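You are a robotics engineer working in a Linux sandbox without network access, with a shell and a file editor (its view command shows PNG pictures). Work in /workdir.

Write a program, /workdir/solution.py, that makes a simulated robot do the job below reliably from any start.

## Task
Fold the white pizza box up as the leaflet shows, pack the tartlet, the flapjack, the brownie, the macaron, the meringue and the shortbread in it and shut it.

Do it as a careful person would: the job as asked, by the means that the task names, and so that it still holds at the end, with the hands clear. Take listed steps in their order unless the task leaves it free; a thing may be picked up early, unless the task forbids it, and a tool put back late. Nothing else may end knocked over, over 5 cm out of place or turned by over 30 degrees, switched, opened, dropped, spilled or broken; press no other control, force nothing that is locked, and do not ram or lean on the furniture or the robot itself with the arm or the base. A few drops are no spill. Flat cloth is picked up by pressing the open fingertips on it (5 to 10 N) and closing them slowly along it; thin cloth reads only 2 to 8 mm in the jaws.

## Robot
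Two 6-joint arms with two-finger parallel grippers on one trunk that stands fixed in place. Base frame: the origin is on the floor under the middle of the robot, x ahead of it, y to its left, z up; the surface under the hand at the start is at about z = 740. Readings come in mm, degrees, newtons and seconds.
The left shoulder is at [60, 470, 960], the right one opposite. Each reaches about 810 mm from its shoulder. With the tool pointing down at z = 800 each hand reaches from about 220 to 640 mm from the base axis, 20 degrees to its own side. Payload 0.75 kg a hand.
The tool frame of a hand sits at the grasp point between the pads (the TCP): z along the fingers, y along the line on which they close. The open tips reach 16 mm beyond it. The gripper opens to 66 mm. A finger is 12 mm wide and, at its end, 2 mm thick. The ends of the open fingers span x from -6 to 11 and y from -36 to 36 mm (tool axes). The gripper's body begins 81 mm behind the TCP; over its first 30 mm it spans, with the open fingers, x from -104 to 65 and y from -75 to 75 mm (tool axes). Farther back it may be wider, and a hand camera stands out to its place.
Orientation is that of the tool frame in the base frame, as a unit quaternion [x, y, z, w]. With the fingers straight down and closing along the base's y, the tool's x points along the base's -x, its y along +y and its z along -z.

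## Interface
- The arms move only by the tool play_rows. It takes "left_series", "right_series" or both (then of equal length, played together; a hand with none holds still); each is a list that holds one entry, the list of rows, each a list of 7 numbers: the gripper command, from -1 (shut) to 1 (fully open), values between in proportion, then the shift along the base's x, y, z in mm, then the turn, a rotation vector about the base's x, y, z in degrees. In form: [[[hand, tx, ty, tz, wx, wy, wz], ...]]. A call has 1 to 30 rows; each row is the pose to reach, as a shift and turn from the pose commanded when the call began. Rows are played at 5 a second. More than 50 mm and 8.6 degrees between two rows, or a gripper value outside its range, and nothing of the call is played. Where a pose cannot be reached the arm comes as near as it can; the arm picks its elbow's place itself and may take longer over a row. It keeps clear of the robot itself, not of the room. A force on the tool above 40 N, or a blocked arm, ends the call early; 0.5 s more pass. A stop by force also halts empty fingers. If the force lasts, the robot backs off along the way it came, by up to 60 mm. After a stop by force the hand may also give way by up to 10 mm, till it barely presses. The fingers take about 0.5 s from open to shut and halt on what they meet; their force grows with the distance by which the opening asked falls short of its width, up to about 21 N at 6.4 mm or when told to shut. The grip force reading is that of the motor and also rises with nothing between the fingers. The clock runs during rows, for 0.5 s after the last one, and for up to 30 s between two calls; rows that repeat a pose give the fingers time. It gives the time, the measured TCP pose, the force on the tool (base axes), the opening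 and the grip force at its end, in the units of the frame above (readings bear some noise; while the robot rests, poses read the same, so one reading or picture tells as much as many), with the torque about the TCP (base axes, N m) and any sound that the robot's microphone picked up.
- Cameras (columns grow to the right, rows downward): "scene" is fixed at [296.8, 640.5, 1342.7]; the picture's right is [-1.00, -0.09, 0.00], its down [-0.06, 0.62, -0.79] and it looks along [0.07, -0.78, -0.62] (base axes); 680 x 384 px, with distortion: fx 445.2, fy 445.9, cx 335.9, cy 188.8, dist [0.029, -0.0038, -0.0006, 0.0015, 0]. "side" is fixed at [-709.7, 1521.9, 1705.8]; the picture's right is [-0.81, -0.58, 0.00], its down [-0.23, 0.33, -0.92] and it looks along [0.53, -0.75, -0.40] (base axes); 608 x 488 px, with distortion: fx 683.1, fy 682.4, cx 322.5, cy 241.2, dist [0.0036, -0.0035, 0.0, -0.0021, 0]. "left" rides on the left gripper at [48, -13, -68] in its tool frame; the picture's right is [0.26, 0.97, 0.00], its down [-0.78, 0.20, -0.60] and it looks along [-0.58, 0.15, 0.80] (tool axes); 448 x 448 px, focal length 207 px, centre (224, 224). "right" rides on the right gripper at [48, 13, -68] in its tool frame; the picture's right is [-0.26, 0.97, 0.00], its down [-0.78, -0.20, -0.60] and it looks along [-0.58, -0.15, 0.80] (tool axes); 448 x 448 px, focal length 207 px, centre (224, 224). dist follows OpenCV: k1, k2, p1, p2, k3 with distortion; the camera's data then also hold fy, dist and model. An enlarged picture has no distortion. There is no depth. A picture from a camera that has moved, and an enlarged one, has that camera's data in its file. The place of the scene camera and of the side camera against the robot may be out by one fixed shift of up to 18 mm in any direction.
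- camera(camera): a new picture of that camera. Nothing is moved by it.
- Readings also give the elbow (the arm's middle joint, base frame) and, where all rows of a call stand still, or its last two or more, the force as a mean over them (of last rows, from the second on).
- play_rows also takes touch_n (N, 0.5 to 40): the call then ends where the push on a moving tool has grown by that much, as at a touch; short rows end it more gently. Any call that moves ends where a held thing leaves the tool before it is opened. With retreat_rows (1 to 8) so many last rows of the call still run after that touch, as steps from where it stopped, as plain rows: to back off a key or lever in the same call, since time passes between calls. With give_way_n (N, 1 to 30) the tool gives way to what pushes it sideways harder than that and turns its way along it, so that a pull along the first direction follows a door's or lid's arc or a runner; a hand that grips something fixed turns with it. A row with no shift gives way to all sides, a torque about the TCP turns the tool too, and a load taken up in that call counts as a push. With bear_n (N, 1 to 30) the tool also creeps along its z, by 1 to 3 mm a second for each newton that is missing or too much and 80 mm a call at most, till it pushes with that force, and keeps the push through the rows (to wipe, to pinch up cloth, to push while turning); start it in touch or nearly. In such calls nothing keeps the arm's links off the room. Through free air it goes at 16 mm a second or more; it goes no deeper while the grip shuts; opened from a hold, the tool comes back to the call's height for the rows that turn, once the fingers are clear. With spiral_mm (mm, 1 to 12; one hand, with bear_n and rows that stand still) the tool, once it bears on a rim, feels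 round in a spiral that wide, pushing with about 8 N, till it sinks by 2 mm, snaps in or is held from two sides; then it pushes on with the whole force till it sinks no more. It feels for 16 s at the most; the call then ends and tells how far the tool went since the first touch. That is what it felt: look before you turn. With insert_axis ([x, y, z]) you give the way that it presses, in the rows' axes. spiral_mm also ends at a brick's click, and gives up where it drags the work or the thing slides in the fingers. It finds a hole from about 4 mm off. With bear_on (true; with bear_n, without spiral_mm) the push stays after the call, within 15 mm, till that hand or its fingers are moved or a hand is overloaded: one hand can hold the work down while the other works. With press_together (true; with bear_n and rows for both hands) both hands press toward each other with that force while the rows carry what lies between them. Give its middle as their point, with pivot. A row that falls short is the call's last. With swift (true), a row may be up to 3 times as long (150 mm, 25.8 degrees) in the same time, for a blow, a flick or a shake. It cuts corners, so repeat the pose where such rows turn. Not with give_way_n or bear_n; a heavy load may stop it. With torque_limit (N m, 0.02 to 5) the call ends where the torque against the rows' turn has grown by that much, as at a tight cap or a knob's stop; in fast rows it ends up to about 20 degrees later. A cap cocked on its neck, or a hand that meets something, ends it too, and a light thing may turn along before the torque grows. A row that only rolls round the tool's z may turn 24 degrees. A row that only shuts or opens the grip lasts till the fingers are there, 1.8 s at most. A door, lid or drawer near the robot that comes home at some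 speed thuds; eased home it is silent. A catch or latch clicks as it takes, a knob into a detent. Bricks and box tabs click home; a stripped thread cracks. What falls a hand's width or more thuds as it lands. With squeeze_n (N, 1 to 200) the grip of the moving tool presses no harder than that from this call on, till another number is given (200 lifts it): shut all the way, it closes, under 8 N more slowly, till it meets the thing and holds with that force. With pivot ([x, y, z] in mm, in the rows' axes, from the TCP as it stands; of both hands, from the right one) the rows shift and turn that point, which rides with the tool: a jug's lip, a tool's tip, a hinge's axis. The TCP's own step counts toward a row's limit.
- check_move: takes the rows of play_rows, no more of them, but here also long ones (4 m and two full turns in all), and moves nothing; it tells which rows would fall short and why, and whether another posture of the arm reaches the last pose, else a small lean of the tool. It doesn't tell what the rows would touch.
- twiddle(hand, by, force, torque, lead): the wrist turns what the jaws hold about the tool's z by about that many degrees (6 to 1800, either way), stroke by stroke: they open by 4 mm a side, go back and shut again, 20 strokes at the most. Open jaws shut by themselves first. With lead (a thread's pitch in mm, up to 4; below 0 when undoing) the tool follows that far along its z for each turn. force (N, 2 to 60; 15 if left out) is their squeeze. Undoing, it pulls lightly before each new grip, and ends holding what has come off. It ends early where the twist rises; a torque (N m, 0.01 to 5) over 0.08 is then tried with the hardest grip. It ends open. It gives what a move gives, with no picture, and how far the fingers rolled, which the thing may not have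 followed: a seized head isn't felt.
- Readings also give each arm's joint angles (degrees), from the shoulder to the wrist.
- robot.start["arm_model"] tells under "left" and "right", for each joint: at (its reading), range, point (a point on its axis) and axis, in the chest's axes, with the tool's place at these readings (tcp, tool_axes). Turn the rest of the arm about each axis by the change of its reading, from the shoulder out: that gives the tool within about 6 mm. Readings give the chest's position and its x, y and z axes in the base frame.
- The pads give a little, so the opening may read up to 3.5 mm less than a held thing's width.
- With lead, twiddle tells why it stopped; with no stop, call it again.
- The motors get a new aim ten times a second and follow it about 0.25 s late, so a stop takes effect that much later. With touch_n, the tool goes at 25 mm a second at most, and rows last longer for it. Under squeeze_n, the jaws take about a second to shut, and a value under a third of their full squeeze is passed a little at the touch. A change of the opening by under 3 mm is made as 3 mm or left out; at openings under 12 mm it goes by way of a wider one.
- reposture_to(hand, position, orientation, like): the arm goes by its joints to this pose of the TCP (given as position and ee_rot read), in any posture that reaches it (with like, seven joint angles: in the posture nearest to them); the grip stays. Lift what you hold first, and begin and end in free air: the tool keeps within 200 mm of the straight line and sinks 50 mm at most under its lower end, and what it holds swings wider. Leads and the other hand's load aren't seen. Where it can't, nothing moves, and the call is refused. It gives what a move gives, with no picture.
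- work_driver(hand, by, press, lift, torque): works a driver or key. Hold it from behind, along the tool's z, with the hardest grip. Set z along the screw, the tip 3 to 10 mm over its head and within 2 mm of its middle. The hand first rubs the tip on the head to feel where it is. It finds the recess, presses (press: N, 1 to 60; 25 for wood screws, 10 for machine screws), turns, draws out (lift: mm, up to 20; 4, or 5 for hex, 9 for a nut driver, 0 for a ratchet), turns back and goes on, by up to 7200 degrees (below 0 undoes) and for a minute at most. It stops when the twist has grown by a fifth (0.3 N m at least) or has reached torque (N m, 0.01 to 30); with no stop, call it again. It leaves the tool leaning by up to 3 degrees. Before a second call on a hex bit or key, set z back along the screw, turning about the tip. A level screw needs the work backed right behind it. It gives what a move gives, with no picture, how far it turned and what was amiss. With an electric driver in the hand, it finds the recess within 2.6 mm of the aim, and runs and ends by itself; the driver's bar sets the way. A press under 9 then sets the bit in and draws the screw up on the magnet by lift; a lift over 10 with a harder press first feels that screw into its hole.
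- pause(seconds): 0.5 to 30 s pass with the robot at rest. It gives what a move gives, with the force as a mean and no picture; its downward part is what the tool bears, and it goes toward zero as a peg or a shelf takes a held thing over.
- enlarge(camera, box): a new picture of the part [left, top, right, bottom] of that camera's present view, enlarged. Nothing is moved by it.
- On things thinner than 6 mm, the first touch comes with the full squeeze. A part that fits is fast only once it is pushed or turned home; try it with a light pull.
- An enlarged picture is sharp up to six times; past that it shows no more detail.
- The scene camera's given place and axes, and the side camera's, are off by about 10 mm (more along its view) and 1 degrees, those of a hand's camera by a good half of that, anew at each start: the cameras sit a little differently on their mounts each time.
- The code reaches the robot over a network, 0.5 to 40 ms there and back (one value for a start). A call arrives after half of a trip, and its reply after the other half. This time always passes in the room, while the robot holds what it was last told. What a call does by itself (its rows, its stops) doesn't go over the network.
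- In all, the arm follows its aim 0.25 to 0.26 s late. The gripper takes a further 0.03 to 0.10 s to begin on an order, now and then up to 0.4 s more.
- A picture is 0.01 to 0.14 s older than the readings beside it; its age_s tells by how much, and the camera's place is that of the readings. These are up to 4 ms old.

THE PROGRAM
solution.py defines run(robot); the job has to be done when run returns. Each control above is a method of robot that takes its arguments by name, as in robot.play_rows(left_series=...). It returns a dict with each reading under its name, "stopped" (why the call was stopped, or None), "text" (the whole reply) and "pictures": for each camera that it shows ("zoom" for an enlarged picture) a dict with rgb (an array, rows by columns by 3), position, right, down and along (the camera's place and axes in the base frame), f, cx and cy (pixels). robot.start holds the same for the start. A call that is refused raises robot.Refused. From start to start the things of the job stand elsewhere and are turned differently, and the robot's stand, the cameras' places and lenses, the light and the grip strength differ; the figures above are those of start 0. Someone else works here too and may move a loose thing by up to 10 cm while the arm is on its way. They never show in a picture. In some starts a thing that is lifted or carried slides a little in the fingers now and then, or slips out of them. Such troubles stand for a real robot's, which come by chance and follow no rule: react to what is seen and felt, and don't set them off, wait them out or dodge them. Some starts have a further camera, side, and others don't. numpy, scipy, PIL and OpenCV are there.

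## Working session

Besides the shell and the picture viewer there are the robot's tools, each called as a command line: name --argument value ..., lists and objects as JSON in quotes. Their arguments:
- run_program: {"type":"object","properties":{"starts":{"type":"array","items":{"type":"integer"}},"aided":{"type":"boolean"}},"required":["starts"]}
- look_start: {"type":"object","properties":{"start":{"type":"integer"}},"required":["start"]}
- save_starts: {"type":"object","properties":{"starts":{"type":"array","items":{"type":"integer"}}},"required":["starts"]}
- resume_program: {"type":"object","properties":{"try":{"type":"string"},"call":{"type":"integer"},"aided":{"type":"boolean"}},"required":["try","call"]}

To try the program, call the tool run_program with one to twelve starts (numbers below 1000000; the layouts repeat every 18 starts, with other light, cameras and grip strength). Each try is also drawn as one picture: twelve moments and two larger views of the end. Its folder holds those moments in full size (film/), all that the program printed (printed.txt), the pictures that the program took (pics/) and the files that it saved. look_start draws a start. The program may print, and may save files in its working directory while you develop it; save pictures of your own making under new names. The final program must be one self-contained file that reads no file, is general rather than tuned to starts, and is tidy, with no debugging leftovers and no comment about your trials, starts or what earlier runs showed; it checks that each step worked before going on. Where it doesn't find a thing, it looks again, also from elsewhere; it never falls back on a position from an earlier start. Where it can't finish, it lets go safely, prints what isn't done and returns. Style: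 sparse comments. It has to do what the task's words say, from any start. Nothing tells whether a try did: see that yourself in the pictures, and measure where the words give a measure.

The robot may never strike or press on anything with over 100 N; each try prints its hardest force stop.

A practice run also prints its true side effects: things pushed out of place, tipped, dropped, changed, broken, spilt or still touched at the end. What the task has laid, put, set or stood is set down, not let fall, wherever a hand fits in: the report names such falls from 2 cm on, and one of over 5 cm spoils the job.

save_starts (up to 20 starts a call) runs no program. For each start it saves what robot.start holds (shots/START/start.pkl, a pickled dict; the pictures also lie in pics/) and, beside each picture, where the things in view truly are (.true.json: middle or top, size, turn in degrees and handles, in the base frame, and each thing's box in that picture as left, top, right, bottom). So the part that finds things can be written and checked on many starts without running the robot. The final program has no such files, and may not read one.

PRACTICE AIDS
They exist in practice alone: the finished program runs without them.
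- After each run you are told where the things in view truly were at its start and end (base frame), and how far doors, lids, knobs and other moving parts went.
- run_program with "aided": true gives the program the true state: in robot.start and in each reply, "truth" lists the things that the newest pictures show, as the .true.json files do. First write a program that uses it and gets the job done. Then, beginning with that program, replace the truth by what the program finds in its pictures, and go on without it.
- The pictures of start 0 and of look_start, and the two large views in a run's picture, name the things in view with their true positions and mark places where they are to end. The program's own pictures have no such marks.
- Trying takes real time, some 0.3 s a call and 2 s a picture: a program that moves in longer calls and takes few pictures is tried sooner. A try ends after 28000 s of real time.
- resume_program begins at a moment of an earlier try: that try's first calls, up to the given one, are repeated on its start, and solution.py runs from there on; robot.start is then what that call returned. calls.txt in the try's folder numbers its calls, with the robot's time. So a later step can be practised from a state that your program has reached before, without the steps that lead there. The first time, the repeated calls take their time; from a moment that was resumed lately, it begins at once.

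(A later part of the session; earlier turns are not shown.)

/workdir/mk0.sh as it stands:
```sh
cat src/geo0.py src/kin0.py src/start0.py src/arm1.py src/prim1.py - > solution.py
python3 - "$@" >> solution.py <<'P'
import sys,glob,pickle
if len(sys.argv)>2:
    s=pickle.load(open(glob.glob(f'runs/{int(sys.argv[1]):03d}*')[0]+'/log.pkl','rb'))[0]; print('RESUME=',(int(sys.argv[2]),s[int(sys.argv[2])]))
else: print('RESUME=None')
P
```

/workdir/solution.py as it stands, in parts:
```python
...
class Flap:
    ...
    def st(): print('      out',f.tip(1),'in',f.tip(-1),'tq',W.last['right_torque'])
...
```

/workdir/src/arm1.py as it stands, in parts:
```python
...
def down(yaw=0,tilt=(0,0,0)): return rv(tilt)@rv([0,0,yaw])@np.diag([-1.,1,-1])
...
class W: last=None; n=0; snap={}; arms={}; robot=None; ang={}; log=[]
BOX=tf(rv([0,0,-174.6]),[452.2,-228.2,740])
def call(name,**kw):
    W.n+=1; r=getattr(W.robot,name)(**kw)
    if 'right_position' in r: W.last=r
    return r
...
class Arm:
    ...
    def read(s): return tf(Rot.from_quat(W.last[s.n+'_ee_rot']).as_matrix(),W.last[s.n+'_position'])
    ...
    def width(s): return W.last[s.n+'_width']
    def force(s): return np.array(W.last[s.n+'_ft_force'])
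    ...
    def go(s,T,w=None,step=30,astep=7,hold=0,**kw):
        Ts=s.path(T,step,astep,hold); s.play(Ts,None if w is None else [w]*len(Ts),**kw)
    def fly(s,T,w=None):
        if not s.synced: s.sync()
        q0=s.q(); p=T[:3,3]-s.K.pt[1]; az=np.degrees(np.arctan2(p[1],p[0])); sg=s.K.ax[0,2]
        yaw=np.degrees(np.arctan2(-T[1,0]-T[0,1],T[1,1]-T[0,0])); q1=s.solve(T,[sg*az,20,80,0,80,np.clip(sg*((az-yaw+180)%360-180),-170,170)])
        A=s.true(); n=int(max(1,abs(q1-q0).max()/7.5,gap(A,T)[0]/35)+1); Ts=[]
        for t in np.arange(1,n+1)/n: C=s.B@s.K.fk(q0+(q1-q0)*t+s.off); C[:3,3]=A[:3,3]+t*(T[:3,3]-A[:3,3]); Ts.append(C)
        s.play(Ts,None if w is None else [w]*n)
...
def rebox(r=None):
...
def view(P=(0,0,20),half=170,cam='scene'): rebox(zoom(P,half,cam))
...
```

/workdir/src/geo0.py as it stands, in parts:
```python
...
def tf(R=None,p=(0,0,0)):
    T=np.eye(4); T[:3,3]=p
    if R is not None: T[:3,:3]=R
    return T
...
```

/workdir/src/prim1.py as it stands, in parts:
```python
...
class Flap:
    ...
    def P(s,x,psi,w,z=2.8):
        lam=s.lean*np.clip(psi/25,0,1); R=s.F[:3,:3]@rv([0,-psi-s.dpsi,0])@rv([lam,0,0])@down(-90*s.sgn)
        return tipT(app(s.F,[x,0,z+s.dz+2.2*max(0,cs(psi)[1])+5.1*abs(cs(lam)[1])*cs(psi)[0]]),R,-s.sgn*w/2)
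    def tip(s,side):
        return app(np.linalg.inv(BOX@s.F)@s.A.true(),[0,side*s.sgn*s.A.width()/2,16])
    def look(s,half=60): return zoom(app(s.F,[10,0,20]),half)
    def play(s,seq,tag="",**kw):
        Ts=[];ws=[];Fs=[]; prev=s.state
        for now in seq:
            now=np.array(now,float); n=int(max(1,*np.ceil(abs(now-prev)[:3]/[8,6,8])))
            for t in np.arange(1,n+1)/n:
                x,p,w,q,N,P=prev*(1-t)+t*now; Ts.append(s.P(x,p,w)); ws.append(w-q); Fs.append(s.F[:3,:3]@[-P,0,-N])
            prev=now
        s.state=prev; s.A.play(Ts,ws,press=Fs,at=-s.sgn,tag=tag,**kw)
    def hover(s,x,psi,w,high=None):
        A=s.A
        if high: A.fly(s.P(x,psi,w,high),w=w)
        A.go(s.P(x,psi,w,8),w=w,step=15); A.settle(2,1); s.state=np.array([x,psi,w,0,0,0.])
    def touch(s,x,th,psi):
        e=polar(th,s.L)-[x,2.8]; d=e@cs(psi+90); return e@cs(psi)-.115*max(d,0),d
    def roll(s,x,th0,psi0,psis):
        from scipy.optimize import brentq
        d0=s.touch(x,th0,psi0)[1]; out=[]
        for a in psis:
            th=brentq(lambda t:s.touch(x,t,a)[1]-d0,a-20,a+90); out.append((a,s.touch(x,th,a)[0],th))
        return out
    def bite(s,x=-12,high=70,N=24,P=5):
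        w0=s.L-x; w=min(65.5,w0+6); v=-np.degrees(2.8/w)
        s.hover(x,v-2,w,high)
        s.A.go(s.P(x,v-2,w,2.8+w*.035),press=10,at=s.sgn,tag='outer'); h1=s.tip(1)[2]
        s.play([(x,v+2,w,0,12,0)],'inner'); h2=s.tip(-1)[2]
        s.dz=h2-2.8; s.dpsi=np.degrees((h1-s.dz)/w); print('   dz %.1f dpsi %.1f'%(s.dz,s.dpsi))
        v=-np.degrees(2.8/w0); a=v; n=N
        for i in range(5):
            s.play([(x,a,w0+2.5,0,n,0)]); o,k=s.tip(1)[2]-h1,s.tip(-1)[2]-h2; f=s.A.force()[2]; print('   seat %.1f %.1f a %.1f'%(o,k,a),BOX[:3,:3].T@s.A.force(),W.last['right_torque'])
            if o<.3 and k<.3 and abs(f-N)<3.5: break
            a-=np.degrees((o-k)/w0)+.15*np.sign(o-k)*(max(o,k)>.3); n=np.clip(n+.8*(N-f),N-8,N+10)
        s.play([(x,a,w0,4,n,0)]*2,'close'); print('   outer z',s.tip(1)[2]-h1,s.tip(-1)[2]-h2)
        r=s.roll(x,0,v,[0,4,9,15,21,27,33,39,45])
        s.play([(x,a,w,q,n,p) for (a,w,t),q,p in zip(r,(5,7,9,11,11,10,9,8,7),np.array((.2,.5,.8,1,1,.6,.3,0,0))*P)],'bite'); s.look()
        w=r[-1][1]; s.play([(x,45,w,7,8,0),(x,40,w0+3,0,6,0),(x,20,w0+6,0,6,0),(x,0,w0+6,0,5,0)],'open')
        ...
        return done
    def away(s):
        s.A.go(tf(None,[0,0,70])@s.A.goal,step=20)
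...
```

```bash
cd /workdir; python3 - <<'E'
s=open('src/prim1.py').read()
a=s.index('    def bite('); b=s.index('    def away(')
new='''    def st(s): print('      out',s.tip(1),'in',s.tip(-1))
    def bite(s,x=-12,high=70,N=25,G=9,top=27,extra=6):
        w0=s.L-x; w=min(65.5,w0+6); v=-np.degrees(2.8/w); s.dz=s.dpsi=0
        s.hover(x,v-2,w,high)
        s.A.go(s.P(x,v-2,w,2.8+w*.035),press=10,at=s.sgn); h1=s.tip(1)[2]
        s.play([(x,v+2,w,0,12,0)]); h2=s.tip(-1)[2]
        s.dz=h2-2.8; s.dpsi=np.degrees((h1-s.dz)/w); print('   dz %.1f dpsi %.1f'%(s.dz,s.dpsi))
        v=-np.degrees(2.8/w0); a=v; n=N
        for i in range(4):
            s.play([(x,a,w,0,n,0)]); o,k=s.tip(1)[2]-h1,s.tip(-1)[2]-h2; f=s.A.force()[2]; print('   seat %.1f %.1f a %.1f f %.0f'%(o,k,a,f))
            if o<.3 and k<.3 and abs(f-N)<3.5: break
            a-=np.degrees((o-k)/w0)+.15*np.sign(o-k)*(max(o,k)>.3); n=np.clip(n+.8*(N-f),N-8,N+10)
        s.state[3]=100
        s.play([(x,a,w0,100,n,0)]*5,'close',squeeze_n=G); s.st()
        w1=s.A.width(); r=s.roll(x,0,v,np.linspace(2,top,7))
        s.play([(x,a,w+w1-w0,100,n+extra,0) for a,w,t in r],'bite'); s.st(); s.look()
        w=s.state[2]; s.state[3]=0
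        s.play([(x,top,w+3,0,10,0),(x,top-5,w0+5,0,6,0),(x,10,w0+6,0,6,0),(x,0,w0+6,0,5,0)],'open'); s.look()
    def again(s,th,x=-6,G=14,top=48,N=20):
        w0,d0=s.touch(x,th,0); w=min(66,w0+12); s.A.go(tf(None,[0,0,5])@s.A.goal); s.hover(x,0,w)
        r=s.roll(x,th+2,0,np.linspace(6,top,8))
        s.play([(x,0,w,0,N,0)]); s.state[3]=100
        s.play([(x,0,w0,100,N,0)]*4,'close',squeeze_n=G)
        for a,w,t in r:
            s.play([(x,a,min(w,s.A.width()),100,N+4,0)],'turn %d %.1f'%(a,w)); s.st(); s.look()
        s.state[3]=0; w=s.state[2]=s.A.width()
        s.play([(x,top,w+3,0,6,0),(x,top-5,max(w,35),0,5,0),(x,20,56,0,5,0),(x,0,62,0,5,0)],'open'); s.look()
'''
open('src/prim1.py','w').write(s[:a]+new+s[b:])
E
sh mk0.sh <<'E'
def main(R,L):
    L.fly(tf(down(-60),[100,170,1050])); view()
    for a in [('inner wall',(0,-154.6),-90,50.8,1),('left side',(-101.5,0),180,48.1,-1),('right side',(101.5,0),0,48.1,1),('right lid wing',(98.3,270),0,39.1,1),('left lid wing',(-98.3,270),180,39.1,-1),('lid flap',(0,357.4),90,39.6,1)]:
        print(a); f=Flap(R,*a); f.bite(x=-10 if a[3]>50 else -12); f.away(); rebox()
E
```

```text
(no output)
```

run_program --starts '[0]' --aided true

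```text
start 0: the program ran to its end; ended at 102 s after 90 calls; force stops 1, the hardest at 45 N; side effects: none; picture: runs/031_start0/film.png
truly, at the start (base frame, mm): white pizza box middle [452.0, -228.0, 741.0], turned -175.0 degrees; tartlet middle [434.0, 248.0, 753.0], turned -114.0 degrees; white pizza box inside top [452.0, -230.0, 743.0], turned -175.0 degrees; flapjack middle [395.0, 176.0, 753.0], turned -30.0 degrees; brownie middle [510.0, 208.0, 754.0], turned -123.0 degrees; macaron middle [471.0, 135.0, 754.0], turned -111.0 degrees; meringue middle [586.0, 167.0, 754.0], turned -25.0 degrees; shortbread middle [547.0, 95.0, 752.0], turned -32.0 degrees; white pizza box right front ear middle [315.0, -108.0, 741.0], turned to -0.0 degrees (shut 90.0, open 0.0); white pizza box right side middle [327.0, -240.0, 741.0], turned to 0.0 degrees (shut 90.0, open 0.0); white pizza box front wall middle [440.0, -98.0, 741.0], turned to -0.0 degrees (shut 90.0, open 0.0); small baking tray middle [490.0, 171.0, 744.0], turned -118.0 degrees; white pizza box wall top middle [437.0, -70.0, 741.0], turned to 0.0 degrees (shut 90.0, open 0.0); white pizza box inner wall middle [435.0, -44.0, 741.0], turned to 0.0 degrees (shut 90.0, open 0.0); white pizza box right back ear middle [339.0, -369.0, 741.0], turned to 0.0 degrees (shut 90.0, open 0.0); white pizza box left front ear middle [564.0, -84.0, 741.0], turned to -0.0 degrees (shut 90.0, open 0.0)
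truly, at the end (base frame, mm): white pizza box middle [456.0, -227.0, 742.0], turned -175.0 degrees; tartlet middle [434.0, 248.0, 753.0], turned -114.0 degrees; white pizza box inside top [456.0, -229.0, 743.0], turned -175.0 degrees; flapjack middle [395.0, 176.0, 753.0], turned -30.0 degrees; brownie middle [510.0, 208.0, 754.0], turned -123.0 degrees; macaron middle [471.0, 135.0, 754.0], turned -111.0 degrees; meringue middle [586.0, 167.0, 754.0], turned -25.0 degrees; shortbread middle [547.0, 95.0, 752.0], turned -32.0 degrees; white pizza box lid flap middle [489.0, -603.0, 742.0], turned to 0.7 degrees (shut 90.0, open 0.0); white pizza box lid middle [478.0, -482.0, 741.0], turned to 0.1 degrees (shut 90.0, open 0.0); white pizza box left lid wing middle [594.0, -475.0, 742.0], turned to 0.7 degrees (shut 90.0, open 0.0); white pizza box right lid wing middle [363.0, -496.0, 742.0], turned to 0.5 degrees (shut 90.0, open 0.0); white pizza box back wall middle [467.0, -357.0, 742.0], turned to -0.1 degrees (shut 90.0, open 0.0); white pizza box left back ear middle [592.0, -346.0, 742.0], turned to 0.2 degrees (shut 90.0, open 0.0); white pizza box right back ear middle [342.0, -367.0, 742.0], turned to 0.1 degrees (shut 90.0, open 0.0); box leaflet middle [745.0, -281.0, 873.0], turned -96.0 degrees
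truly, parts that move: white pizza box right front ear turns from 90 (shut) to 0 (open) degrees: -0 at the start, -0 to 0.1 on the way, 0.1 at the end; white pizza box right side turns from 90 (shut) to 0 (open) degrees: 0 at the start, 0 to 0.1 on the way, 0.1 at the end; white pizza box front wall turns from 90 (shut) to 0 (open) degrees: -0 at the start, -0.1 to -0 on the way, 0 at the end; white pizza box wall top turns from 90 (shut) to 0 (open) degrees: 0 at the start, 0 to 22.6 on the way, 4.8 at the end; white pizza box inner wall turns from 90 (shut) to 0 (open) degrees: 0 at the start, -1.4 to 14.7 on the way, -1 at the end; white pizza box right back ear turns from 90 (shut) to 0 (open) degrees: 0 at the start, 0 to 0.1 on the way, 0.1 at the end; white pizza box left front ear turns from 90 (shut) to 0 (open) degrees: -0 at the start, -0 to -0 on the way, 0 at the end; white pizza box back wall turns from 90 (shut) to 0 (open) degrees: -0 at the start, -0.9 to 0.1 on the way, -0.1 at the end
2 17] w 62.7 7.4 
      out [50.6 -0.9  1.1] in [-12.1  -1.1   3.5]
#27 r bite [-103    1   10] e [13.3  1.3 -7.9] 2.6 F [ 6  2 28] w 30.4 0.0 
      out [15.3 -1.4 16.7] in [-12.3  -1.3   3.9]
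    {}
#29 r open [-123   -1    4] e [-0.5 -0.7  0.1] 0.1 F [6 2 8] w 65.6 0.9 
    {}
    {}
    box [ 453.  -228.1] -174.1 4
('right side', (101.5, 0), 0, 48.1, 1)
   dz 0.2 dpsi -0.2
   seat 0.0 -0.1 a -2.7 f 18
   seat -0.0 -0.0 a -2.8 f 26
#41 r close [120   1   1] e [0.9 1.1 0. ] 0.2 F [ 4  1 26] w 56.3 8.0 
      out [47.   1.2  0. ] in [-9.2  1.   2.9]
#42 r bite [123   0   7] e [ 9.1  0.  -9.4] 20.1 F [ 3  0 11] w 64.6 0.2 stopped in row 4 (right hand): the force on the tool passed its limit 
      out [53.2  0.1 10.5] in [-11.   -0.1   3. ]
    {}
#44 r open [121   0   3] e [-1.4  0.1  0.1] 2.3 F [-2 -1 -1] w 65.0 0.0 
    {}
    {}
    box [ 457.2 -227.6] -174.5 5
('right lid wing', (98.3, 270), 0, 39.1, 1)
   dz 0.3 dpsi 0.0
   seat -0.0 0.2 a -3.1 f 28
#55 r close [113 271   2] e [1.2 0.9 0. ] 0.2 F [ 4  1 25] w 48.0 7.8 
      out [38.7  0.8  0.4] in [-9.3  0.9  3. ]
#56 r bite [102 270   9] e [-5.   0.3 -5.8] 1.3 F [-6  2 16] w 19.8 0.2 
      out [12.2  0.2 12.9] in [-5.7  0.3  4.3]
    {}
#58 r open [119 270   4] e [4.6 0.1 0.6] 1.1 F [ 4  0 10] w 56.0 0.1 
    {}
    {}
    box [ 456.1 -228. ] -174.8 4
('left lid wing', (-98.3, 270), 180, 39.1, -1)
   dz 0.8 dpsi 0.5
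   seat 0.2 0.1 a -3.1 f 26
#69 r close [-112  271    3] e [-0.4  0.8  0.5] 0.7 F [-4  0 19] w 52.8 8.5 
      out [40.3 -0.7  2. ] in [-12.5  -0.9   3.9]
#70 r bite [-89 271   4] e [ 19.6   0.9 -12.3] 3.1 F [ 7 -1 24] w 0.0 16.5 
      out [-9.3 -0.9  3.9] in [-9.3 -0.9  3.9]
    {'lid': 0.7, 'back wall': -0.9}
#72 r open [-114  271    4] e [0.8 1.1 0.2] 0.2 F [ 3  0 10] w 56.6 0.1 
    {'back wall': -0.3}
    {}
    box [ 457.  -228.1] -174.8 4
('lid flap', (0, 357.4), 90, 39.6, 1)
   dz 0.9 dpsi 0.0
   seat 0.1 -0.3 a -3.1 f 24
#84 r close [  0 375   2] e [0.  3.3 0. ] 0.4 F [-2  2 20] w 54.4 6.3 
      out [44.3 -0.1  1.1] in [-10.1   0.    3.7]
UNREACHABLE right 3.4
UNREACHABLE right 9.7
UNREACHABLE right 15.5
UNREACHABLE right 20.8
#85 r bite [ -2 358  10] e [ -2.1 -10.4  -6.9] 22.9 F [-5 -3 19] w 19.2 0.0 
      out [ 8.7  5.8 13.5] in [-7.3 -1.7  5.8]
    {}
UNREACHABLE right 20.6
UNREACHABLE right 14.1
UNREACHABLE right 5.4
#87 r open [  3 373   3] e [ 2.8 -0.9 -0.3] 0.6 F [ 8 -4 12] w 57.0 1.4 
    {'lid flap': 0.7, 'left lid wing': 0.7}
    {}
    box [ 456. -227.] -175.2 3
```

```bash
cd /workdir; head -30 runs/031_start0/printed.txt | cut -c1-200; cat runs/031_start0/calls.txt | sed -n 20,45p
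```

```text
    {}
    box [ 452.  -228.1] -174.6 4
('inner wall', (0, -154.6), -90, 50.8, 1)
   dz 0.6 dpsi 0.1
   seat -0.3 -0.3 a -2.6 f 23
#12 r close [   0 -176    2] e [ 0.  -1.3 -0.2] 0.2 F [-4 -5 17] w 63.7 7.5 
      out [53.5  0.1  0.3] in [-10.1  -0.1   3.2]
#13 r bite [   0 -171   17] e [ 0.5  0.7 -1.4] 1.4 F [-7 -7 19] w 60.8 7.5 
      out [44.   1.  30.4] in [-10.6   0.    3.6]
    {'inner wall': 14.7, 'wall top': 22.6}
#15 r open [   0 -177    4] e [0.3 1.4 0.1] 0.4 F [2 3 6] w 65.3 0.0 
    {'inner wall': -1.4, 'wall top': 4.5}
    {'inner wall': -1.0, 'wall top': 4.8}
    box [ 451.1 -229. ] -174.4 4
('left side', (-101.5, 0), 180, 48.1, -1)
   dz 0.6 dpsi 0.2
   seat -0.1 -0.0 a -2.7 f 24
#26 r close [-121    1    2] e [-1.2  1.   0.1] 0.4 F [-9 -2 17] w 62.7 7.4 
      out [50.6 -0.9  1.1] in [-12.1  -1.1   3.5]
#27 r bite [-103    1   10] e [13.3  1.3 -7.9] 2.6 F [ 6  2 28] w 30.4 0.0 
      out [15.3 -1.4 16.7] in [-12.3  -1.3   3.9]
    {}
#29 r open [-123   -1    4] e [-0.5 -0.7  0.1] 0.1 F [6 2 8] w 65.6 0.9 
    {}
    {}
    box [ 453.  -228.1] -174.1 4
('right side', (101.5, 0), 0, 48.1, 1)
   dz 0.2 dpsi -0.2
   seat 0.0 -0.1 a -2.7 f 18
   seat -0.0 -0.0 a -2.8 f 26
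20 24.8 s play_rows
21 25.5 s play_rows
22 26.3 s play_rows
23 27.0 s play_rows
24 27.9 s play_rows
25 28.6 s play_rows
26 30.1 s play_rows
27 32.2 s play_rows
28 32.2 s enlarge
29 34.0 s play_rows
30 34.0 s enlarge
31 35.4 s play_rows
32 35.4 s camera
33 38.1 s play_rows
34 39.7 s play_rows
35 40.4 s play_rows
36 41.2 s play_rows
37 41.9 s play_rows
38 42.8 s play_rows
39 43.5 s play_rows
40 44.2 s play_rows
41 45.8 s play_rows
42 46.9 s play_rows
43 47.0 s enlarge
44 49.3 s play_rows
45 49.4 s enlarge
```

```bash
cd /workdir; python3 - <<'E'
s=open('src/prim1.py').read()
s=s.replace('''        w1=s.A.width(); r=s.roll(x,0,v,np.linspace(2,top,7))
        s.play([(x,a,w+w1-w0,100,n+extra,0) for a,w,t in r],'bite'); s.st(); s.look()
''','''        w1=s.A.width()
        for a,w,t in s.roll(x,0,v,[0,3,6,9,12,15,19,23,27]):
            n+=.6*(N+2-s.A.force()[2]); s.play([(x,a,w+w1-w0,100,n,P)]); F=s.F[:3,:3].T@BOX[:3,:3].T@s.A.force()
            print('     %d dw %.1f G %.1f n %.0f'%(a,s.A.width()-w-w1+w0,W.last[s.A.n+'_finger_force'],n),F.round(),s.tip(1)[::2],s.tip(-1)[::2])
            if s.A.width()<w+w1-w0-5: break
        top=a; s.look()
''').replace('extra=6','P=3')
open('src/prim1.py','w').write(s)
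E
sh mk0.sh <<'E'
def main(R,L):
    L.fly(tf(down(-60),[100,170,1050])); view()
    for a in [('left side',(-101.5,0),180,48.1,-1),('right side',(101.5,0),0,48.1,1),('right lid wing',(98.3,270),0,39.1,1),('left lid wing',(-98.3,270),180,39.1,-1),('lid flap',(0,357.4),90,39.6,-1)]:
        print(a); f=Flap(R,*a); f.bite(x=-12,G=9 if a[3]>40 else 11); f.away(); rebox()
E
```

```text
(no output)
```

run_program --starts '[0]' --aided true

```text
start 0: the program ran to its end; ended at 115 s after 113 calls; force stops 0; side effects: none; picture: runs/032_start0/film.png
truly, at the start (base frame, mm): white pizza box middle [452.0, -228.0, 741.0], turned -175.0 degrees; tartlet middle [434.0, 248.0, 753.0], turned -114.0 degrees; white pizza box inside top [452.0, -230.0, 743.0], turned -175.0 degrees; flapjack middle [395.0, 176.0, 753.0], turned -30.0 degrees; brownie middle [510.0, 208.0, 754.0], turned -123.0 degrees; macaron middle [471.0, 135.0, 754.0], turned -111.0 degrees; meringue middle [586.0, 167.0, 754.0], turned -25.0 degrees; shortbread middle [547.0, 95.0, 752.0], turned -32.0 degrees; white pizza box right front ear middle [315.0, -108.0, 741.0], turned to -0.0 degrees (shut 90.0, open 0.0); white pizza box right side middle [327.0, -240.0, 741.0], turned to 0.0 degrees (shut 90.0, open 0.0); white pizza box front wall middle [440.0, -98.0, 741.0], turned to -0.0 degrees (shut 90.0, open 0.0); small baking tray middle [490.0, 171.0, 744.0], turned -118.0 degrees; white pizza box wall top middle [437.0, -70.0, 741.0], turned to 0.0 degrees (shut 90.0, open 0.0); white pizza box inner wall middle [435.0, -44.0, 741.0], turned to 0.0 degrees (shut 90.0, open 0.0); white pizza box right back ear middle [339.0, -369.0, 741.0], turned to 0.0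 degrees (shut 90.0, open 0.0); white pizza box left front ear middle [564.0, -84.0, 741.0], turned to -0.0 degrees (shut 90.0, open 0.0)
truly, at the end (base frame, mm): white pizza box middle [451.0, -227.0, 742.0], turned -175.0 degrees; tartlet middle [434.0, 248.0, 753.0], turned -114.0 degrees; white pizza box inside top [451.0, -229.0, 743.0], turned -175.0 degrees; flapjack middle [395.0, 176.0, 753.0], turned -30.0 degrees; brownie middle [510.0, 208.0, 754.0], turned -123.0 degrees; macaron middle [471.0, 135.0, 754.0], turned -111.0 degrees; meringue middle [586.0, 167.0, 754.0], turned -25.0 degrees; shortbread middle [547.0, 95.0, 752.0], turned -32.0 degrees; white pizza box lid flap middle [481.0, -603.0, 743.0], turned to 4.6 degrees (shut 90.0, open 0.0); white pizza box lid middle [471.0, -482.0, 741.0], turned to 0.0 degrees (shut 90.0, open 0.0); white pizza box left lid wing middle [587.0, -476.0, 746.0], turned to 12.8 degrees (shut 90.0, open 0.0); white pizza box right lid wing middle [356.0, -495.0, 742.0], turned to 0.4 degrees (shut 90.0, open 0.0); white pizza box back wall middle [461.0, -357.0, 742.0], turned to -0.0 degrees (shut 90.0, open 0.0); white pizza box left back ear middle [586.0, -347.0, 747.0], turned to 0.0 degrees (shut 90.0, open 0.0); white pizza box right back ear middle [337.0, -367.0, 746.0], turned to 0.1 degrees (shut 90.0, open 0.0); white pizza box left side middle [575.0, -217.0, 747.0], turned to 13.1 degrees (shut 90.0, open 0.0)
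truly, parts that move: white pizza box right front ear turns from 90 (shut) to 0 (open) degrees: -0 at the start, -0 to -0 on the way, 0 at the end; white pizza box right side turns from 90 (shut) to 0 (open) degrees: 0 at the start, 0 to 34 on the way, 11.5 at the end; white pizza box front wall turns from 90 (shut) to 0 (open) degrees: -0 at the start, -0 to 0.2 on the way, 0.2 at the end; white pizza box wall top turns from 90 (shut) to 0 (open) degrees: 0 at the start, 0 to 0 on the way, -0 at the end; white pizza box inner wall turns from 90 (shut) to 0 (open) degrees: 0 at the start, 0 to 0 on the way, -0 at the end; white pizza box right back ear turns from 90 (shut) to 0 (open) degrees: 0 at the start, 0 to 0.1 on the way, 0.1 at the end; white pizza box left front ear turns from 90 (shut) to 0 (open) degrees: -0 at the start, -0 to -0 on the way, 0 at the end; white pizza box back wall turns from 90 (shut) to 0 (open) degrees: -0 at the start, -0.1 to 0.1 on the way, -0 at the end
a -3.0 f 21
   seat 0.2 0.1 a -2.9 f 22
#58 r close [114 271   2] e [ 2.4  0.6 -0.1] 0.2 F [ 4  0 29] w 45.8 9.9 
      out [38.7  0.6  0.6] in [-7.   0.6  2.9]
     0 dw -0.4 G 9.2 n 30 [10. -1. 32.] [38.6  2.8] [-6.8  2.7]
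     3 dw -0.3 G 9.9 n 27 [ 8. -0. 28.] [38.5  5.4] [-6.9  3.1]
     6 dw -0.1 G 9.6 n 26 [ 8.  0. 27.] [38.2  7.6] [-7.   2.9]
     9 dw -0.2 G 10.4 n 26 [ 9.  1. 27.] [37.4 10. ] [-7.1  3. ]
     12 dw -26.5 G 2.6 n 26 [-5.  1. 15.] [15.7  7.4] [-2.6  3.9]
    {}
#65 r open [118 270   3] e [3.5 0.2 0.1] 0.8 F [ 3 -1  8] w 55.4 0.1 
    {}
    {}
    box [ 451.  -226.3] -175.2 4
('left lid wing', (-98.3, 270), 180, 39.1, -1)
   dz 0.5 dpsi 0.6
   seat 0.2 0.5 a -3.1 f 23
   seat 0.8 0.5 a -2.6 f 21
   seat 0.4 0.4 a -3.1 f 27
   seat 0.3 0.5 a -2.9 f 24
#79 r close [-112  270    3] e [-0.1  0.5  0.2] 0.3 F [-7  0 21] w 52.2 9.4 
      out [39.7 -0.4  1.8] in [-12.5  -0.6   3.6]
     0 dw 0.0 G 9.4 n 33 [11. -1. 24.] [39.6  4.1] [-12.6   3.6]
     3 dw -0.3 G 10.2 n 34 [12.  0. 26.] [39.1  6.9] [-12.6   3.8]
     6 dw -0.1 G 9.6 n 35 [14.  0. 25.] [38.7 10.2] [-12.7   4.2]
     9 dw -0.2 G 10.2 n 36 [13. -1. 25.] [37.8 12.6] [-13.    4.2]
     12 dw -0.3 G 9.5 n 38 [16. -2. 25.] [36.7 14.9] [-13.3   4. ]
     15 dw -0.6 G 9.8 n 39 [17. -2. 25.] [35.6 18. ] [-13.2   4.4]
     19 dw -0.6 G 10.1 n 40 [15. -1. 27.] [34.  21.1] [-13.3   4.3]
     23 dw -0.7 G 10.3 n 40 [18. -1. 26.] [31.8 24.4] [-13.6   4.5]
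     27 dw -19.0 G 0.0 n 41 [ 5.  1. 32.] [14.5 17.5] [-13.1   4. ]
    {'left lid wing': 12.8}
#90 r open [-114  271    4] e [1.  1.2 0.2] 0.3 F [ 7  0 10] w 56.6 2.0 
    {'lid flap': 0.5}
    {}
    box [ 450.9 -226.9] -175.1 4
('lid flap', (0, 357.4), 90, 39.6, -1)
   dz 0.5 dpsi 0.5
   seat -0.0 -0.1 a -3.1 f 22
#101 r close [  0 371   2] e [-0.1 -0.4  0.2] 0.4 F [-3  1 19] w 51.2 9.8 
      out [39.   0.2  1.2] in [-12.2  -0.    3.4]
     0 dw 0.0 G 9.8 n 30 [ 4.  6. 19.] [39.   4.1] [-12.2   3.8]
     3 dw -0.2 G 9.9 n 35 [ 5.  6. 21.] [39.1  6.5] [-11.8   3.6]
     6 dw -0.3 G 10.1 n 38 [ 7.  7. 24.] [38.5  9.4] [-11.7   3.7]
     9 dw -0.1 G 10.0 n 40 [ 6.  7. 25.] [38.2 11.8] [-11.8   3.8]
     12 dw -0.3 G 9.7 n 41 [ 6.  5. 28.] [37.5 14.2] [-11.6   3.8]
     15 dw -0.3 G 9.6 n 40 [ 7.  7. 28.] [36.6 16.6] [-11.7   4. ]
     19 dw -35.4 G 0.0 n 40 [ 1.  6. 20.] [2.4 8.7] [-11.2   4.2]
    {'lid flap': 4.6}
#110 r open [  1 374   4] e [ 0.9 -0.5  0.5] 0.5 F [ 6 -2 10] w 57.9 0.8 
    {}
    {}
    box [ 450.9 -226.9] -175.5 4
```

```bash
cd /workdir; cat runs/032_start0/printed.txt | cut -c1-200 | head -60
```

```text
    {}
    box [ 452.  -228.1] -174.6 4
('left side', (-101.5, 0), 180, 48.1, -1)
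   dz 0.8 dpsi 0.1
   seat 0.3 0.1 a -2.7 f 24
   seat -0.3 -0.2 a -3.0 f 25
#13 r close [-122    1    2] e [-2.8  1.2  0.2] 0.7 F [-10  -3  17] w 60.5 7.3 
      out [51. -1.  1.] in [-9.4 -1.4  3.4]
     0 dw 0.0 G 7.4 n 32 [13.  3. 21.] [50.3  4. ] [-10.2   3.8]
     3 dw -0.2 G 8.2 n 35 [14.  4. 24.] [49.5  7.5] [-10.6   3.7]
     6 dw -0.0 G 7.7 n 37 [14.  4. 26.] [48.4 10.1] [-11.5   3.9]
     9 dw -0.2 G 8.7 n 37 [16.  5. 25.] [47.3 13.4] [-11.8   3.8]
     12 dw -0.3 G 7.8 n 38 [17.  5. 25.] [46.1 16.1] [-12.1   3.8]
     15 dw -0.3 G 8.0 n 40 [13.  2. 28.] [41.8 18.9] [-15.5   4. ]
     19 dw -0.2 G 7.5 n 39 [14.  4. 28.] [40.7 22.7] [-15.3   4.2]
     23 dw -0.4 G 8.3 n 38 [14.  2. 26.] [38.  26.4] [-15.8   4.3]
     27 dw -0.8 G 8.3 n 39 [15.  4. 25.] [35.6 30. ] [-15.6   4.4]
    {'left side': 36.5}
#24 r open [-120    1    3] e [ 2.1  0.6 -0.1] 0.5 F [7 3 7] w 65.3 0.7 
    {'left side': 13.1}
    {}
    box [ 449.  -227.2] -175.2 4
('right side', (101.5, 0), 0, 48.1, 1)
   dz 0.2 dpsi -0.3
   seat 0.1 -0.1 a -2.7 f 16
   seat 0.0 0.1 a -2.8 f 23
#34 r close [122   1   1] e [2.8 1.1 0.1] 0.6 F [ 2  1 26] w 54.7 8.2 
      out [48.1  1.3  0. ] in [-6.5  0.8  2.8]
     0 dw -0.9 G 7.7 n 32 [11.  4. 33.] [47.   2.8] [-6.8  2.7]
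     3 dw -0.8 G 7.5 n 28 [11.  3. 29.] [47.1  5.8] [-6.6  2.8]
     6 dw -0.6 G 8.1 n 27 [10.  3. 28.] [46.8  8.2] [-6.7  2.6]
     9 dw -0.8 G 7.7 n 27 [10.  4. 27.] [46.1 11.3] [-6.7  3. ]
     12 dw -0.6 G 7.5 n 26 [10.  4. 26.] [45.5 14.1] [-6.8  3. ]
     15 dw -0.6 G 8.0 n 27 [11.  2. 27.] [44.3 16.7] [-7.  3.]
     19 dw -0.5 G 7.7 n 27 [10.  1. 25.] [42.8 19.8] [-7.2  2.9]
     23 dw -0.6 G 7.9 n 28 [10.  2. 27.] [41.1 23.5] [-6.9  3. ]
     27 dw -0.5 G 7.9 n 27 [11.  1. 27.] [38.9 26.9] [-7.3  3.4]
    {'right side': 34.0}
#45 r open [125   0   3] e [ 2.7 -0.1  0.3] 0.6 F [1 0 4] w 65.0 0.1 
    {'right side': 11.5}
    {}
    box [ 449.8 -226.2] -174.9 5
('right lid wing', (98.3, 270), 0, 39.1, 1)
   dz 0.4 dpsi -0.2
   seat 0.0 0.2 a -3.1 f 21
   seat 0.1 0.2 a -3.0 f 21
   seat 0.2 0.1 a -2.9 f 22
#58 r close [114 271   2] e [ 2.4  0.6 -0.1] 0.2 F [ 4  0 29] w 45.8 9.9 
      out [38.7  0.6  0.6] in [-7.   0.6  2.9]
     0 dw -0.4 G 9.2 n 30 [10. -1. 32.] [38.6  2.8] [-6.8  2.7]
     3 dw -0.3 G 9.9 n 27 [ 8. -0. 28.] [38.5  5.4] [-6.9  3.1]
     6 dw -0.1 G 9.6 n 26 [ 8.  0. 27.] [38.2  7.6] [-7.   2.9]
     9 dw -0.2 G 10.4 n 26 [ 9.  1. 27.] [37.4 10. ] [-7.1  3. ]
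     12 dw -26.5 G 2.6 n 26 [-5.  1. 15.] [15.7  7.4] [-2.6  3.9]
    {}
#65 r open [118 270   3] e [3.5 0.2 0.1] 0.8 F [ 3 -1  8] w 55.4 0.1 
    {}
    {}
    box [ 451.  -226.3] -175.2 4
('left lid wing', (-98.3, 270), 180, 39.1, -1)
```

```bash
cd /workdir; sh mk0.sh <<'E'
def main(R,L):
    L.fly(tf(down(-60),[100,170,1050])); view()
    for a in [('right lid wing',(98.3,270),0,39.1,1),('left lid wing',(-98.3,270),180,39.1,-1),('lid flap',(0,357.4),90,39.6,-1),('left side',(-101.5,0),180,48.1,-1),('right side',(101.5,0),0,48.1,1)]:
        print(a); f=Flap(R,*a); f.bite(x=-12 if a[3]>40 else -19,G=14 if a[3]>40 else 15,P=0); f.away(); rebox()
E
```

```text
(no output)
```

run_program --starts '[0]' --aided true

```text
start 0: the program ran to its end; ended at 108 s after 108 calls; force stops 1, the hardest at 47 N; side effects: none; picture: runs/033_start0/film.png
truly, at the start (base frame, mm): white pizza box middle [452.0, -228.0, 741.0], turned -175.0 degrees; tartlet middle [434.0, 248.0, 753.0], turned -114.0 degrees; white pizza box inside top [452.0, -230.0, 743.0], turned -175.0 degrees; flapjack middle [395.0, 176.0, 753.0], turned -30.0 degrees; brownie middle [510.0, 208.0, 754.0], turned -123.0 degrees; macaron middle [471.0, 135.0, 754.0], turned -111.0 degrees; meringue middle [586.0, 167.0, 754.0], turned -25.0 degrees; shortbread middle [547.0, 95.0, 752.0], turned -32.0 degrees; white pizza box right front ear middle [315.0, -108.0, 741.0], turned to -0.0 degrees (shut 90.0, open 0.0); white pizza box right side middle [327.0, -240.0, 741.0], turned to 0.0 degrees (shut 90.0, open 0.0); white pizza box front wall middle [440.0, -98.0, 741.0], turned to -0.0 degrees (shut 90.0, open 0.0); small baking tray middle [490.0, 171.0,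 744.0], turned -118.0 degrees; white pizza box wall top middle [437.0, -70.0, 741.0], turned to 0.0 degrees (shut 90.0, open 0.0); white pizza box inner wall middle [435.0, -44.0, 741.0], turned to 0.0 degrees (shut 90.0, open 0.0); white pizza box right back ear middle [339.0, -369.0, 741.0], turned to 0.0 degrees (shut 90.0, open 0.0); white pizza box left front ear middle [564.0, -84.0, 741.0], turned to -0.0 degrees (shut 90.0, open 0.0)
truly, at the end (base frame, mm): white pizza box middle [448.0, -229.0, 741.0], turned -177.0 degrees; tartlet middle [434.0, 248.0, 753.0], turned -114.0 degrees; white pizza box inside top [448.0, -231.0, 743.0], turned -177.0 degrees; flapjack middle [395.0, 176.0, 753.0], turned -30.0 degrees; brownie middle [510.0, 208.0, 754.0], turned -123.0 degrees; macaron middle [471.0, 135.0, 754.0], turned -111.0 degrees; meringue middle [586.0, 167.0, 754.0], turned -25.0 degrees; shortbread middle [547.0, 95.0, 752.0], turned -32.0 degrees; white pizza box right side middle [323.0, -236.0, 745.0], turned to 7.7 degrees (shut 90.0, open 0.0); white pizza box right back ear middle [331.0, -366.0, 745.0], turned to 0.5 degrees (shut 90.0, open 0.0); white pizza box right front ear middle [315.0, -104.0, 745.0], turned to 0.1 degrees (shut 90.0, open 0.0); white pizza box front wall middle [441.0, -98.0, 742.0], turned to 0.2 degrees (shut 90.0, open 0.0); white pizza box back wall middle [456.0, -359.0, 742.0], turned to 0.0 degrees (shut 90.0, open 0.0); white pizza box wall top middle [439.0, -71.0, 742.0], turned to 0.0 degrees (shut 90.0, open 0.0); white pizza box inner wall middle [437.0, -44.0, 742.0], turned to 0.1 degrees (shut 90.0, open 0.0); white pizza box left side middle [573.0, -222.0, 744.0], turned to 5.1 degrees (shut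 90.0, open 0.0)
truly, parts that move: white pizza box right front ear turns from 90 (shut) to 0 (open) degrees: -0 at the start, -0 to 0.1 on the way, 0.1 at the end; white pizza box right side turns from 90 (shut) to 0 (open) degrees: 0 at the start, 0 to 24.7 on the way, 7.7 at the end; white pizza box front wall turns from 90 (shut) to 0 (open) degrees: -0 at the start, -0 to 0.2 on the way, 0.2 at the end; white pizza box wall top turns from 90 (shut) to 0 (open) degrees: 0 at the start, 0 to 0.1 on the way, 0 at the end; white pizza box inner wall turns from 90 (shut) to 0 (open) degrees: 0 at the start, 0 to 0.1 on the way, 0.1 at the end; white pizza box right back ear turns from 90 (shut) to 0 (open) degrees: 0 at the start, 0 to 0.5 on the way, 0.5 at the end; white pizza box left front ear turns from 90 (shut) to 0 (open) degrees: -0 at the start, -0 to 0.1 on the way, 0.1 at the end; white pizza box back wall turns from 90 (shut) to 0 (open) degrees: -0 at the start, -0.3 to 0.2 on the way, 0 at the end

     3 dw -0.2 G 12.1 n 35 [ 4.  7. 22.] [40.8  7. ] [-16.4   3.9]
     6 dw -0.2 G 11.5 n 38 [ 5.  7. 24.] [40.6 10. ] [-16.1   4. ]
     9 dw -0.3 G 12.7 n 39 [ 4.  6. 27.] [40.  12.7] [-15.8   3.7]
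     12 dw -0.3 G 12.4 n 39 [ 5.  7. 26.] [39.4 15.4] [-15.7   3.9]
     15 dw -0.4 G 12.3 n 40 [ 5.  7. 27.] [38.  18.2] [-15.9   4.1]
     19 dw -0.4 G 10.9 n 40 [ 5.  7. 24.] [36.4 22. ] [-15.7   4.4]
     23 dw -0.5 G 13.0 n 42 [ 4.  6. 28.] [34.1 25.5] [-15.7   4.6]
     27 dw -0.6 G 11.9 n 41 [ 4.  5. 35.] [31.7 28.6] [-15.7   4.7]
    {'lid flap': 41.9}
#62 r open [  3 372   4] e [2.8 1.8 0.3] 0.3 F [4 0 6] w 64.0 0.1 
    {'lid flap': 16.3, 'left lid wing': 0.6}
    {}
    box [ 452.9 -227.5] -175.8 4
('left side', (-101.5, 0), 180, 48.1, -1)
   dz 0.6 dpsi -0.0
   seat 0.4 -0.0 a -2.7 f 22
   seat 0.2 0.3 a -3.3 f 24
#74 r close [-123    1    3] e [-3.6  0.6  0.9] 1.1 F [-13  -5  18] w 58.6 12.0 
      out [50.9 -0.5  1.5] in [-7.7 -0.7  3.8]
     0 dw -0.4 G 11.7 n 33 [13.  4. 21.] [49.   4.1] [-9.2  3.6]
     3 dw -0.3 G 11.0 n 36 [15.  5. 24.] [48.8  7.4] [-9.3  3.7]
     6 dw -0.1 G 12.9 n 38 [16.  6. 24.] [47.5 10.5] [-10.3   3.8]
     9 dw -0.2 G 12.3 n 39 [16.  6. 26.] [46.6 13.1] [-10.5   3.8]
     12 dw -0.3 G 11.3 n 40 [13.  5. 29.] [43.4 15.9] [-12.9   4. ]
     15 dw -0.3 G 12.1 n 39 [14.  5. 27.] [42.3 18.5] [-13.1   3.9]
     19 dw -35.8 G 0.0 n 39 [-6. -1. 35.] [9.6 9.8] [-10.9   3.8]
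    {'left side': 5.0}
#83 r open [-121    2    3] e [2.  2.1 0. ] 0.2 F [6 1 8] w 65.9 1.2 
    {}
    {}
    box [ 447.9 -228.7] -176.8 4
('right side', (101.5, 0), 0, 48.1, 1)
   dz 0.2 dpsi -0.3
   seat -0.1 -0.1 a -2.7 f 22
   seat -0.1 0.1 a -2.7 f 25
#95 r close [124  -1   1] e [ 4.2 -0.8 -0.1] 0.4 F [ 8  2 27] w 55.7 12.3 
      out [50.  -0.6  0.1] in [-5.6 -0.9  2.8]
     0 dw -0.3 G 11.9 n 28 [10.  2. 31.] [50.   2.7] [-5.4  2.6]
     3 dw -0.2 G 11.7 n 26 [10.  3. 28.] [49.8  5.9] [-5.5  2.8]
     6 dw -0.4 G 11.3 n 25 [10.  3. 26.] [49.4  8.4] [-5.3  2.8]
     9 dw -0.2 G 10.9 n 25 [ 9.  4. 26.] [49.1 11.6] [-5.2  2.9]
     12 dw -0.3 G 12.9 n 26 [ 8.  2. 25.] [48.2 14.4] [-5.3  2.9]
     15 dw -0.3 G 11.9 n 27 [10.  3. 28.] [47.1 16.9] [-5.5  2.8]
     19 dw -0.2 G 10.5 n 26 [10.  3. 26.] [45.6 20.5] [-5.6  3.1]
     23 dw -30.1 G 0.1 n 27 [-2. -2. 12.] [23.2 12.6] [1.3 3.7]
    {'right side': 7.7, 'right back ear': 0.5}
#105 r open [125  -1   3] e [ 2.2 -0.8  0.4] 0.7 F [-1  0  5] w 64.6 0.0 
    {}
    {}
    box [ 448.  -228.8] -176.7 5
```

```bash
cd /workdir; cat runs/033_start0/printed.txt | cut -c1-200 | head -50
```

```text
    {}
    box [ 452.  -228.1] -174.6 4
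('right lid wing', (98.3, 270), 0, 39.1, 1)
   dz 0.7 dpsi -0.2
   seat -0.1 -0.2 a -2.8 f 18
   seat -0.1 -0.0 a -2.9 f 20
   seat -0.1 -0.0 a -2.8 f 25
#14 r close [110 271   2] e [ 2.2  1.5 -0.2] 0.4 F [ 5 -1 28] w 54.7 13.6 
      out [39.5  1.5  0.4] in [-15.1   1.4   3. ]
     0 dw 0.0 G 13.5 n 33 [ 9. -1. 33.] [39.2  2.9] [-15.5   2.9]
     3 dw -0.2 G 12.8 n 30 [ 9. -2. 30.] [38.7  6.1] [-15.6   3.1]
     6 dw -0.2 G 13.0 n 28 [ 8. -1. 27.] [38.3  8.4] [-15.5   2.9]
     9 dw -31.9 G 2.3 n 28 [-5.  0. 13.] [14.5  6.6] [-7.4  3.5]
    {}
#20 r open [116 271   9] e [5.1 1.1 5.7] 11.0 F [ 4  0 10] w 62.4 0.1 stopped in row 2 (right hand): the force on the tool passed its limit 
    {'right lid wing': 0.7, 'lid flap': 0.6}
    {}
    box [ 454. -229.] -175.6 4
('left lid wing', (-98.3, 270), 180, 39.1, -1)
   dz 0.7 dpsi 0.4
   seat 0.2 0.3 a -2.8 f 24
   seat 0.2 0.3 a -2.5 f 24
#33 r close [-109  270    3] e [-0.6 -0.   0.5] 0.6 F [-8  0 19] w 58.6 12.9 
      out [40.   0.1  2.1] in [-18.6  -0.1   3.7]
     0 dw -0.4 G 12.6 n 31 [11. -1. 21.] [39.7  4.5] [-18.5   3.8]
     3 dw -0.3 G 12.1 n 35 [11. -1. 25.] [39.3  7.2] [-18.8   3.7]
     6 dw -0.3 G 11.1 n 36 [13. -1. 24.] [38.5 10.8] [-19.   4.]
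     9 dw -33.9 G 3.5 n 38 [-10.   2.  38.] [5.5 6.1] [-18.3   3.2]
    {}
#39 r open [-109  271    4] e [2.1 0.5 0. ] 0.6 F [ 4  0 10] w 64.0 0.4 
    {}
    {}
    box [ 453.3 -228.8] -175.7 4
('lid flap', (0, 357.4), 90, 39.6, -1)
   dz 0.6 dpsi 0.2
   seat 0.2 0.1 a -2.7 f 21
   seat -0.3 -0.2 a -2.9 f 24
#51 r close [  1 370   2] e [0.5 2.1 0.3] 0.2 F [-4  4 23] w 57.6 12.4 
      out [41.2 -0.5  1.1] in [-16.4  -0.5   3.6]
     0 dw -0.3 G 12.1 n 31 [ 4.  5. 20.] [41.3  3.8] [-16.    3.5]
     3 dw -0.2 G 12.1 n 35 [ 4.  7. 22.] [40.8  7. ] [-16.4   3.9]
     6 dw -0.2 G 11.5 n 38 [ 5.  7. 24.] [40.6 10. ] [-16.1   4. ]
     9 dw -0.3 G 12.7 n 39 [ 4.  6. 27.] [40.  12.7] [-15.8   3.7]
     12 dw -0.3 G 12.4 n 39 [ 5.  7. 26.] [39.4 15.4] [-15.7   3.9]
     15 dw -0.4 G 12.3 n 40 [ 5.  7. 27.] [38.  18.2] [-15.9   4.1]
     19 dw -0.4 G 10.9 n 40 [ 5.  7. 24.] [36.4 22. ] [-15.7   4.4]
     23 dw -0.5 G 13.0 n 42 [ 4.  6. 28.] [34.1 25.5] [-15.7   4.6]
     27 dw -0.6 G 11.9 n 41 [ 4.  5. 35.] [31.7 28.6] [-15.7   4.7]
    {'lid flap': 41.9}
#62 r open [  3 372   4] e [2.8 1.8 0.3] 0.3 F [4 0 6] w 64.0 0.1 
```

```bash
cd /workdir; sed -n 57,64p runs/032_start0/calls.txt; sh mk0.sh 32 61 <<'E'
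def main(R,L):
    f=Flap(R,'right lid wing',(98.3,270),0,39.1,1)
    def st(tag):
        r=call('enlarge',camera='right',box=[200,150,260,210]); a=[t['now'] for t in r['truth'] if t['name'].endswith('right lid wing')]
        print(tag,a,f.tip(1)[::2].round(2).tolist(),R.width(),W.last['right_finger_force'],R.force())
    st('0')
    for i in range(4): call('pause',seconds=2); st('wait')
    for G in (9,8,7,6,5,4,3):
        call('play_rows',right_series=[[[-1,0,0,0,0,0,0]]*5],squeeze_n=G); st(G)
E
```

```text
57 60.0 s play_rows
58 61.5 s play_rows
59 62.3 s play_rows
60 63.0 s play_rows
61 63.7 s play_rows
62 65.0 s play_rows
63 66.7 s play_rows
64 66.8 s enlarge
```

resume_program --try "032_start0" --call 61 --aided true

```text
start 0: the program ran to its end; ended at 85 s after 23 calls; force stops 0; side effects: tb box lid is still touched; tb box right dust is still touched; picture: runs/034_start0/film.png
truly, at the start (base frame, mm): white pizza box middle [452.0, -228.0, 741.0], turned -175.0 degrees; tartlet middle [434.0, 248.0, 753.0], turned -114.0 degrees; white pizza box inside top [452.0, -230.0, 743.0], turned -175.0 degrees; flapjack middle [395.0, 176.0, 753.0], turned -30.0 degrees; brownie middle [510.0, 208.0, 754.0], turned -123.0 degrees; macaron middle [471.0, 135.0, 754.0], turned -111.0 degrees; meringue middle [586.0, 167.0, 754.0], turned -25.0 degrees; shortbread middle [547.0, 95.0, 752.0], turned -32.0 degrees; white pizza box right front ear middle [315.0, -108.0, 741.0], turned to -0.0 degrees (shut 90.0, open 0.0); white pizza box right side middle [327.0, -240.0, 741.0], turned to 0.0 degrees (shut 90.0, open 0.0); white pizza box front wall middle [440.0, -98.0, 741.0], turned to -0.0 degrees (shut 90.0, open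 0.0); small baking tray middle [490.0, 171.0, 744.0], turned -118.0 degrees; white pizza box wall top middle [437.0, -70.0, 741.0], turned to 0.0 degrees (shut 90.0, open 0.0); white pizza box inner wall middle [435.0, -44.0, 741.0], turned to 0.0 degrees (shut 90.0, open 0.0); white pizza box right back ear middle [339.0, -369.0, 741.0], turned to 0.0 degrees (shut 90.0, open 0.0); white pizza box left front ear middle [564.0, -84.0, 741.0], turned to -0.0 degrees (shut 90.0, open 0.0)
truly, at the end (base frame, mm): white pizza box middle [450.0, -227.0, 742.0], turned -175.0 degrees; tartlet middle [434.0, 248.0, 753.0], turned -114.0 degrees; white pizza box inside top [450.0, -228.0, 743.0], turned -175.0 degrees; flapjack middle [395.0, 176.0, 753.0], turned -30.0 degrees; brownie middle [510.0, 208.0, 754.0], turned -123.0 degrees; macaron middle [471.0, 135.0, 754.0], turned -111.0 degrees; meringue middle [586.0, 167.0, 754.0], turned -25.0 degrees; shortbread middle [547.0, 95.0, 752.0], turned -32.0 degrees; white pizza box right lid wing middle [357.0, -495.0, 745.0], turned to 10.9 degrees (shut 90.0, open 0.0); white pizza box lid middle [472.0, -482.0, 741.0], turned to 0.1 degrees (shut 90.0, open 0.0); white pizza box right back ear middle [336.0, -367.0, 746.0], turned to 0.1 degrees (shut 90.0, open 0.0); white pizza box lid flap middle [482.0, -603.0, 741.0], turned to 0.2 degrees (shut 90.0, open 0.0); white pizza box back wall middle [461.0, -357.0, 742.0], turned to -0.1 degrees (shut 90.0, open 0.0); white pizza box left lid wing middle [587.0, -475.0, 742.0], turned to 0.0 degrees (shut 90.0, open 0.0); white pizza box right side middle [325.0, -237.0, 746.0], turned to 11.5 degrees (shut 90.0, open 0.0); white pizza box left back ear middle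 [585.0, -346.0, 747.0], turned to 0.0 degrees (shut 90.0, open 0.0)
truly, parts that move: white pizza box right front ear turns from 90 (shut) to 0 (open) degrees: -0 at the start, -0 to -0 on the way, 0 at the end; white pizza box right side turns from 90 (shut) to 0 (open) degrees: 0 at the start, 0 to 34 on the way, 11.5 at the end; white pizza box front wall turns from 90 (shut) to 0 (open) degrees: -0 at the start, -0 to 0.2 on the way, 0.2 at the end; white pizza box wall top turns from 90 (shut) to 0 (open) degrees: 0 at the start, 0 to 0 on the way, -0 at the end; white pizza box inner wall turns from 90 (shut) to 0 (open) degrees: 0 at the start, 0 to 0 on the way, -0 at the end; white pizza box right back ear turns from 90 (shut) to 0 (open) degrees: 0 at the start, 0 to 0.1 on the way, 0.1 at the end; white pizza box left front ear turns from 90 (shut) to 0 (open) degrees: -0 at the start, -0 to -0 on the way, 0 at the end; white pizza box back wall turns from 90 (shut) to 0 (open) degrees: -0 at the start, -0.1 to 0.1 on the way, -0.1 at the end
0 [10.6] [38.19, 7.59] 45.4 9.6 [-8.2 -0.8 27.1]
wait [10.8] [38.12, 7.76] 45.4 9.3 [-8.9 -0.7 26.9]
wait [10.8] [38.15, 7.78] 45.4 9.3 [-9.3 -1.3 26.8]
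wait [10.8] [38.0, 7.8] 45.4 10.2 [-10.7  -0.9  27.5]
wait [10.8] [37.92, 7.81] 45.4 11.1 [-9.4 -1.4 28. ]
9 [10.8] [37.77, 7.79] 45.1 10.0 [-9.5 -1.2 27.8]
8 [10.8] [37.92, 7.83] 45.4 8.6 [-8.8 -2.1 27.2]
7 [10.9] [37.82, 7.92] 45.4 7.9 [-9.5 -2.2 26.7]
6 [10.9] [37.8, 7.83] 45.4 6.7 [-9.2 -1.4 27.9]
5 [10.9] [37.79, 7.84] 45.4 6.3 [-8.8 -1.2 28. ]
4 [10.9] [37.81, 7.95] 45.4 4.5 [-9.1 -2.3 27.7]
3 [10.9] [37.62, 8.15] 45.4 4.4 [-9.4 -1.4 25.4]
```

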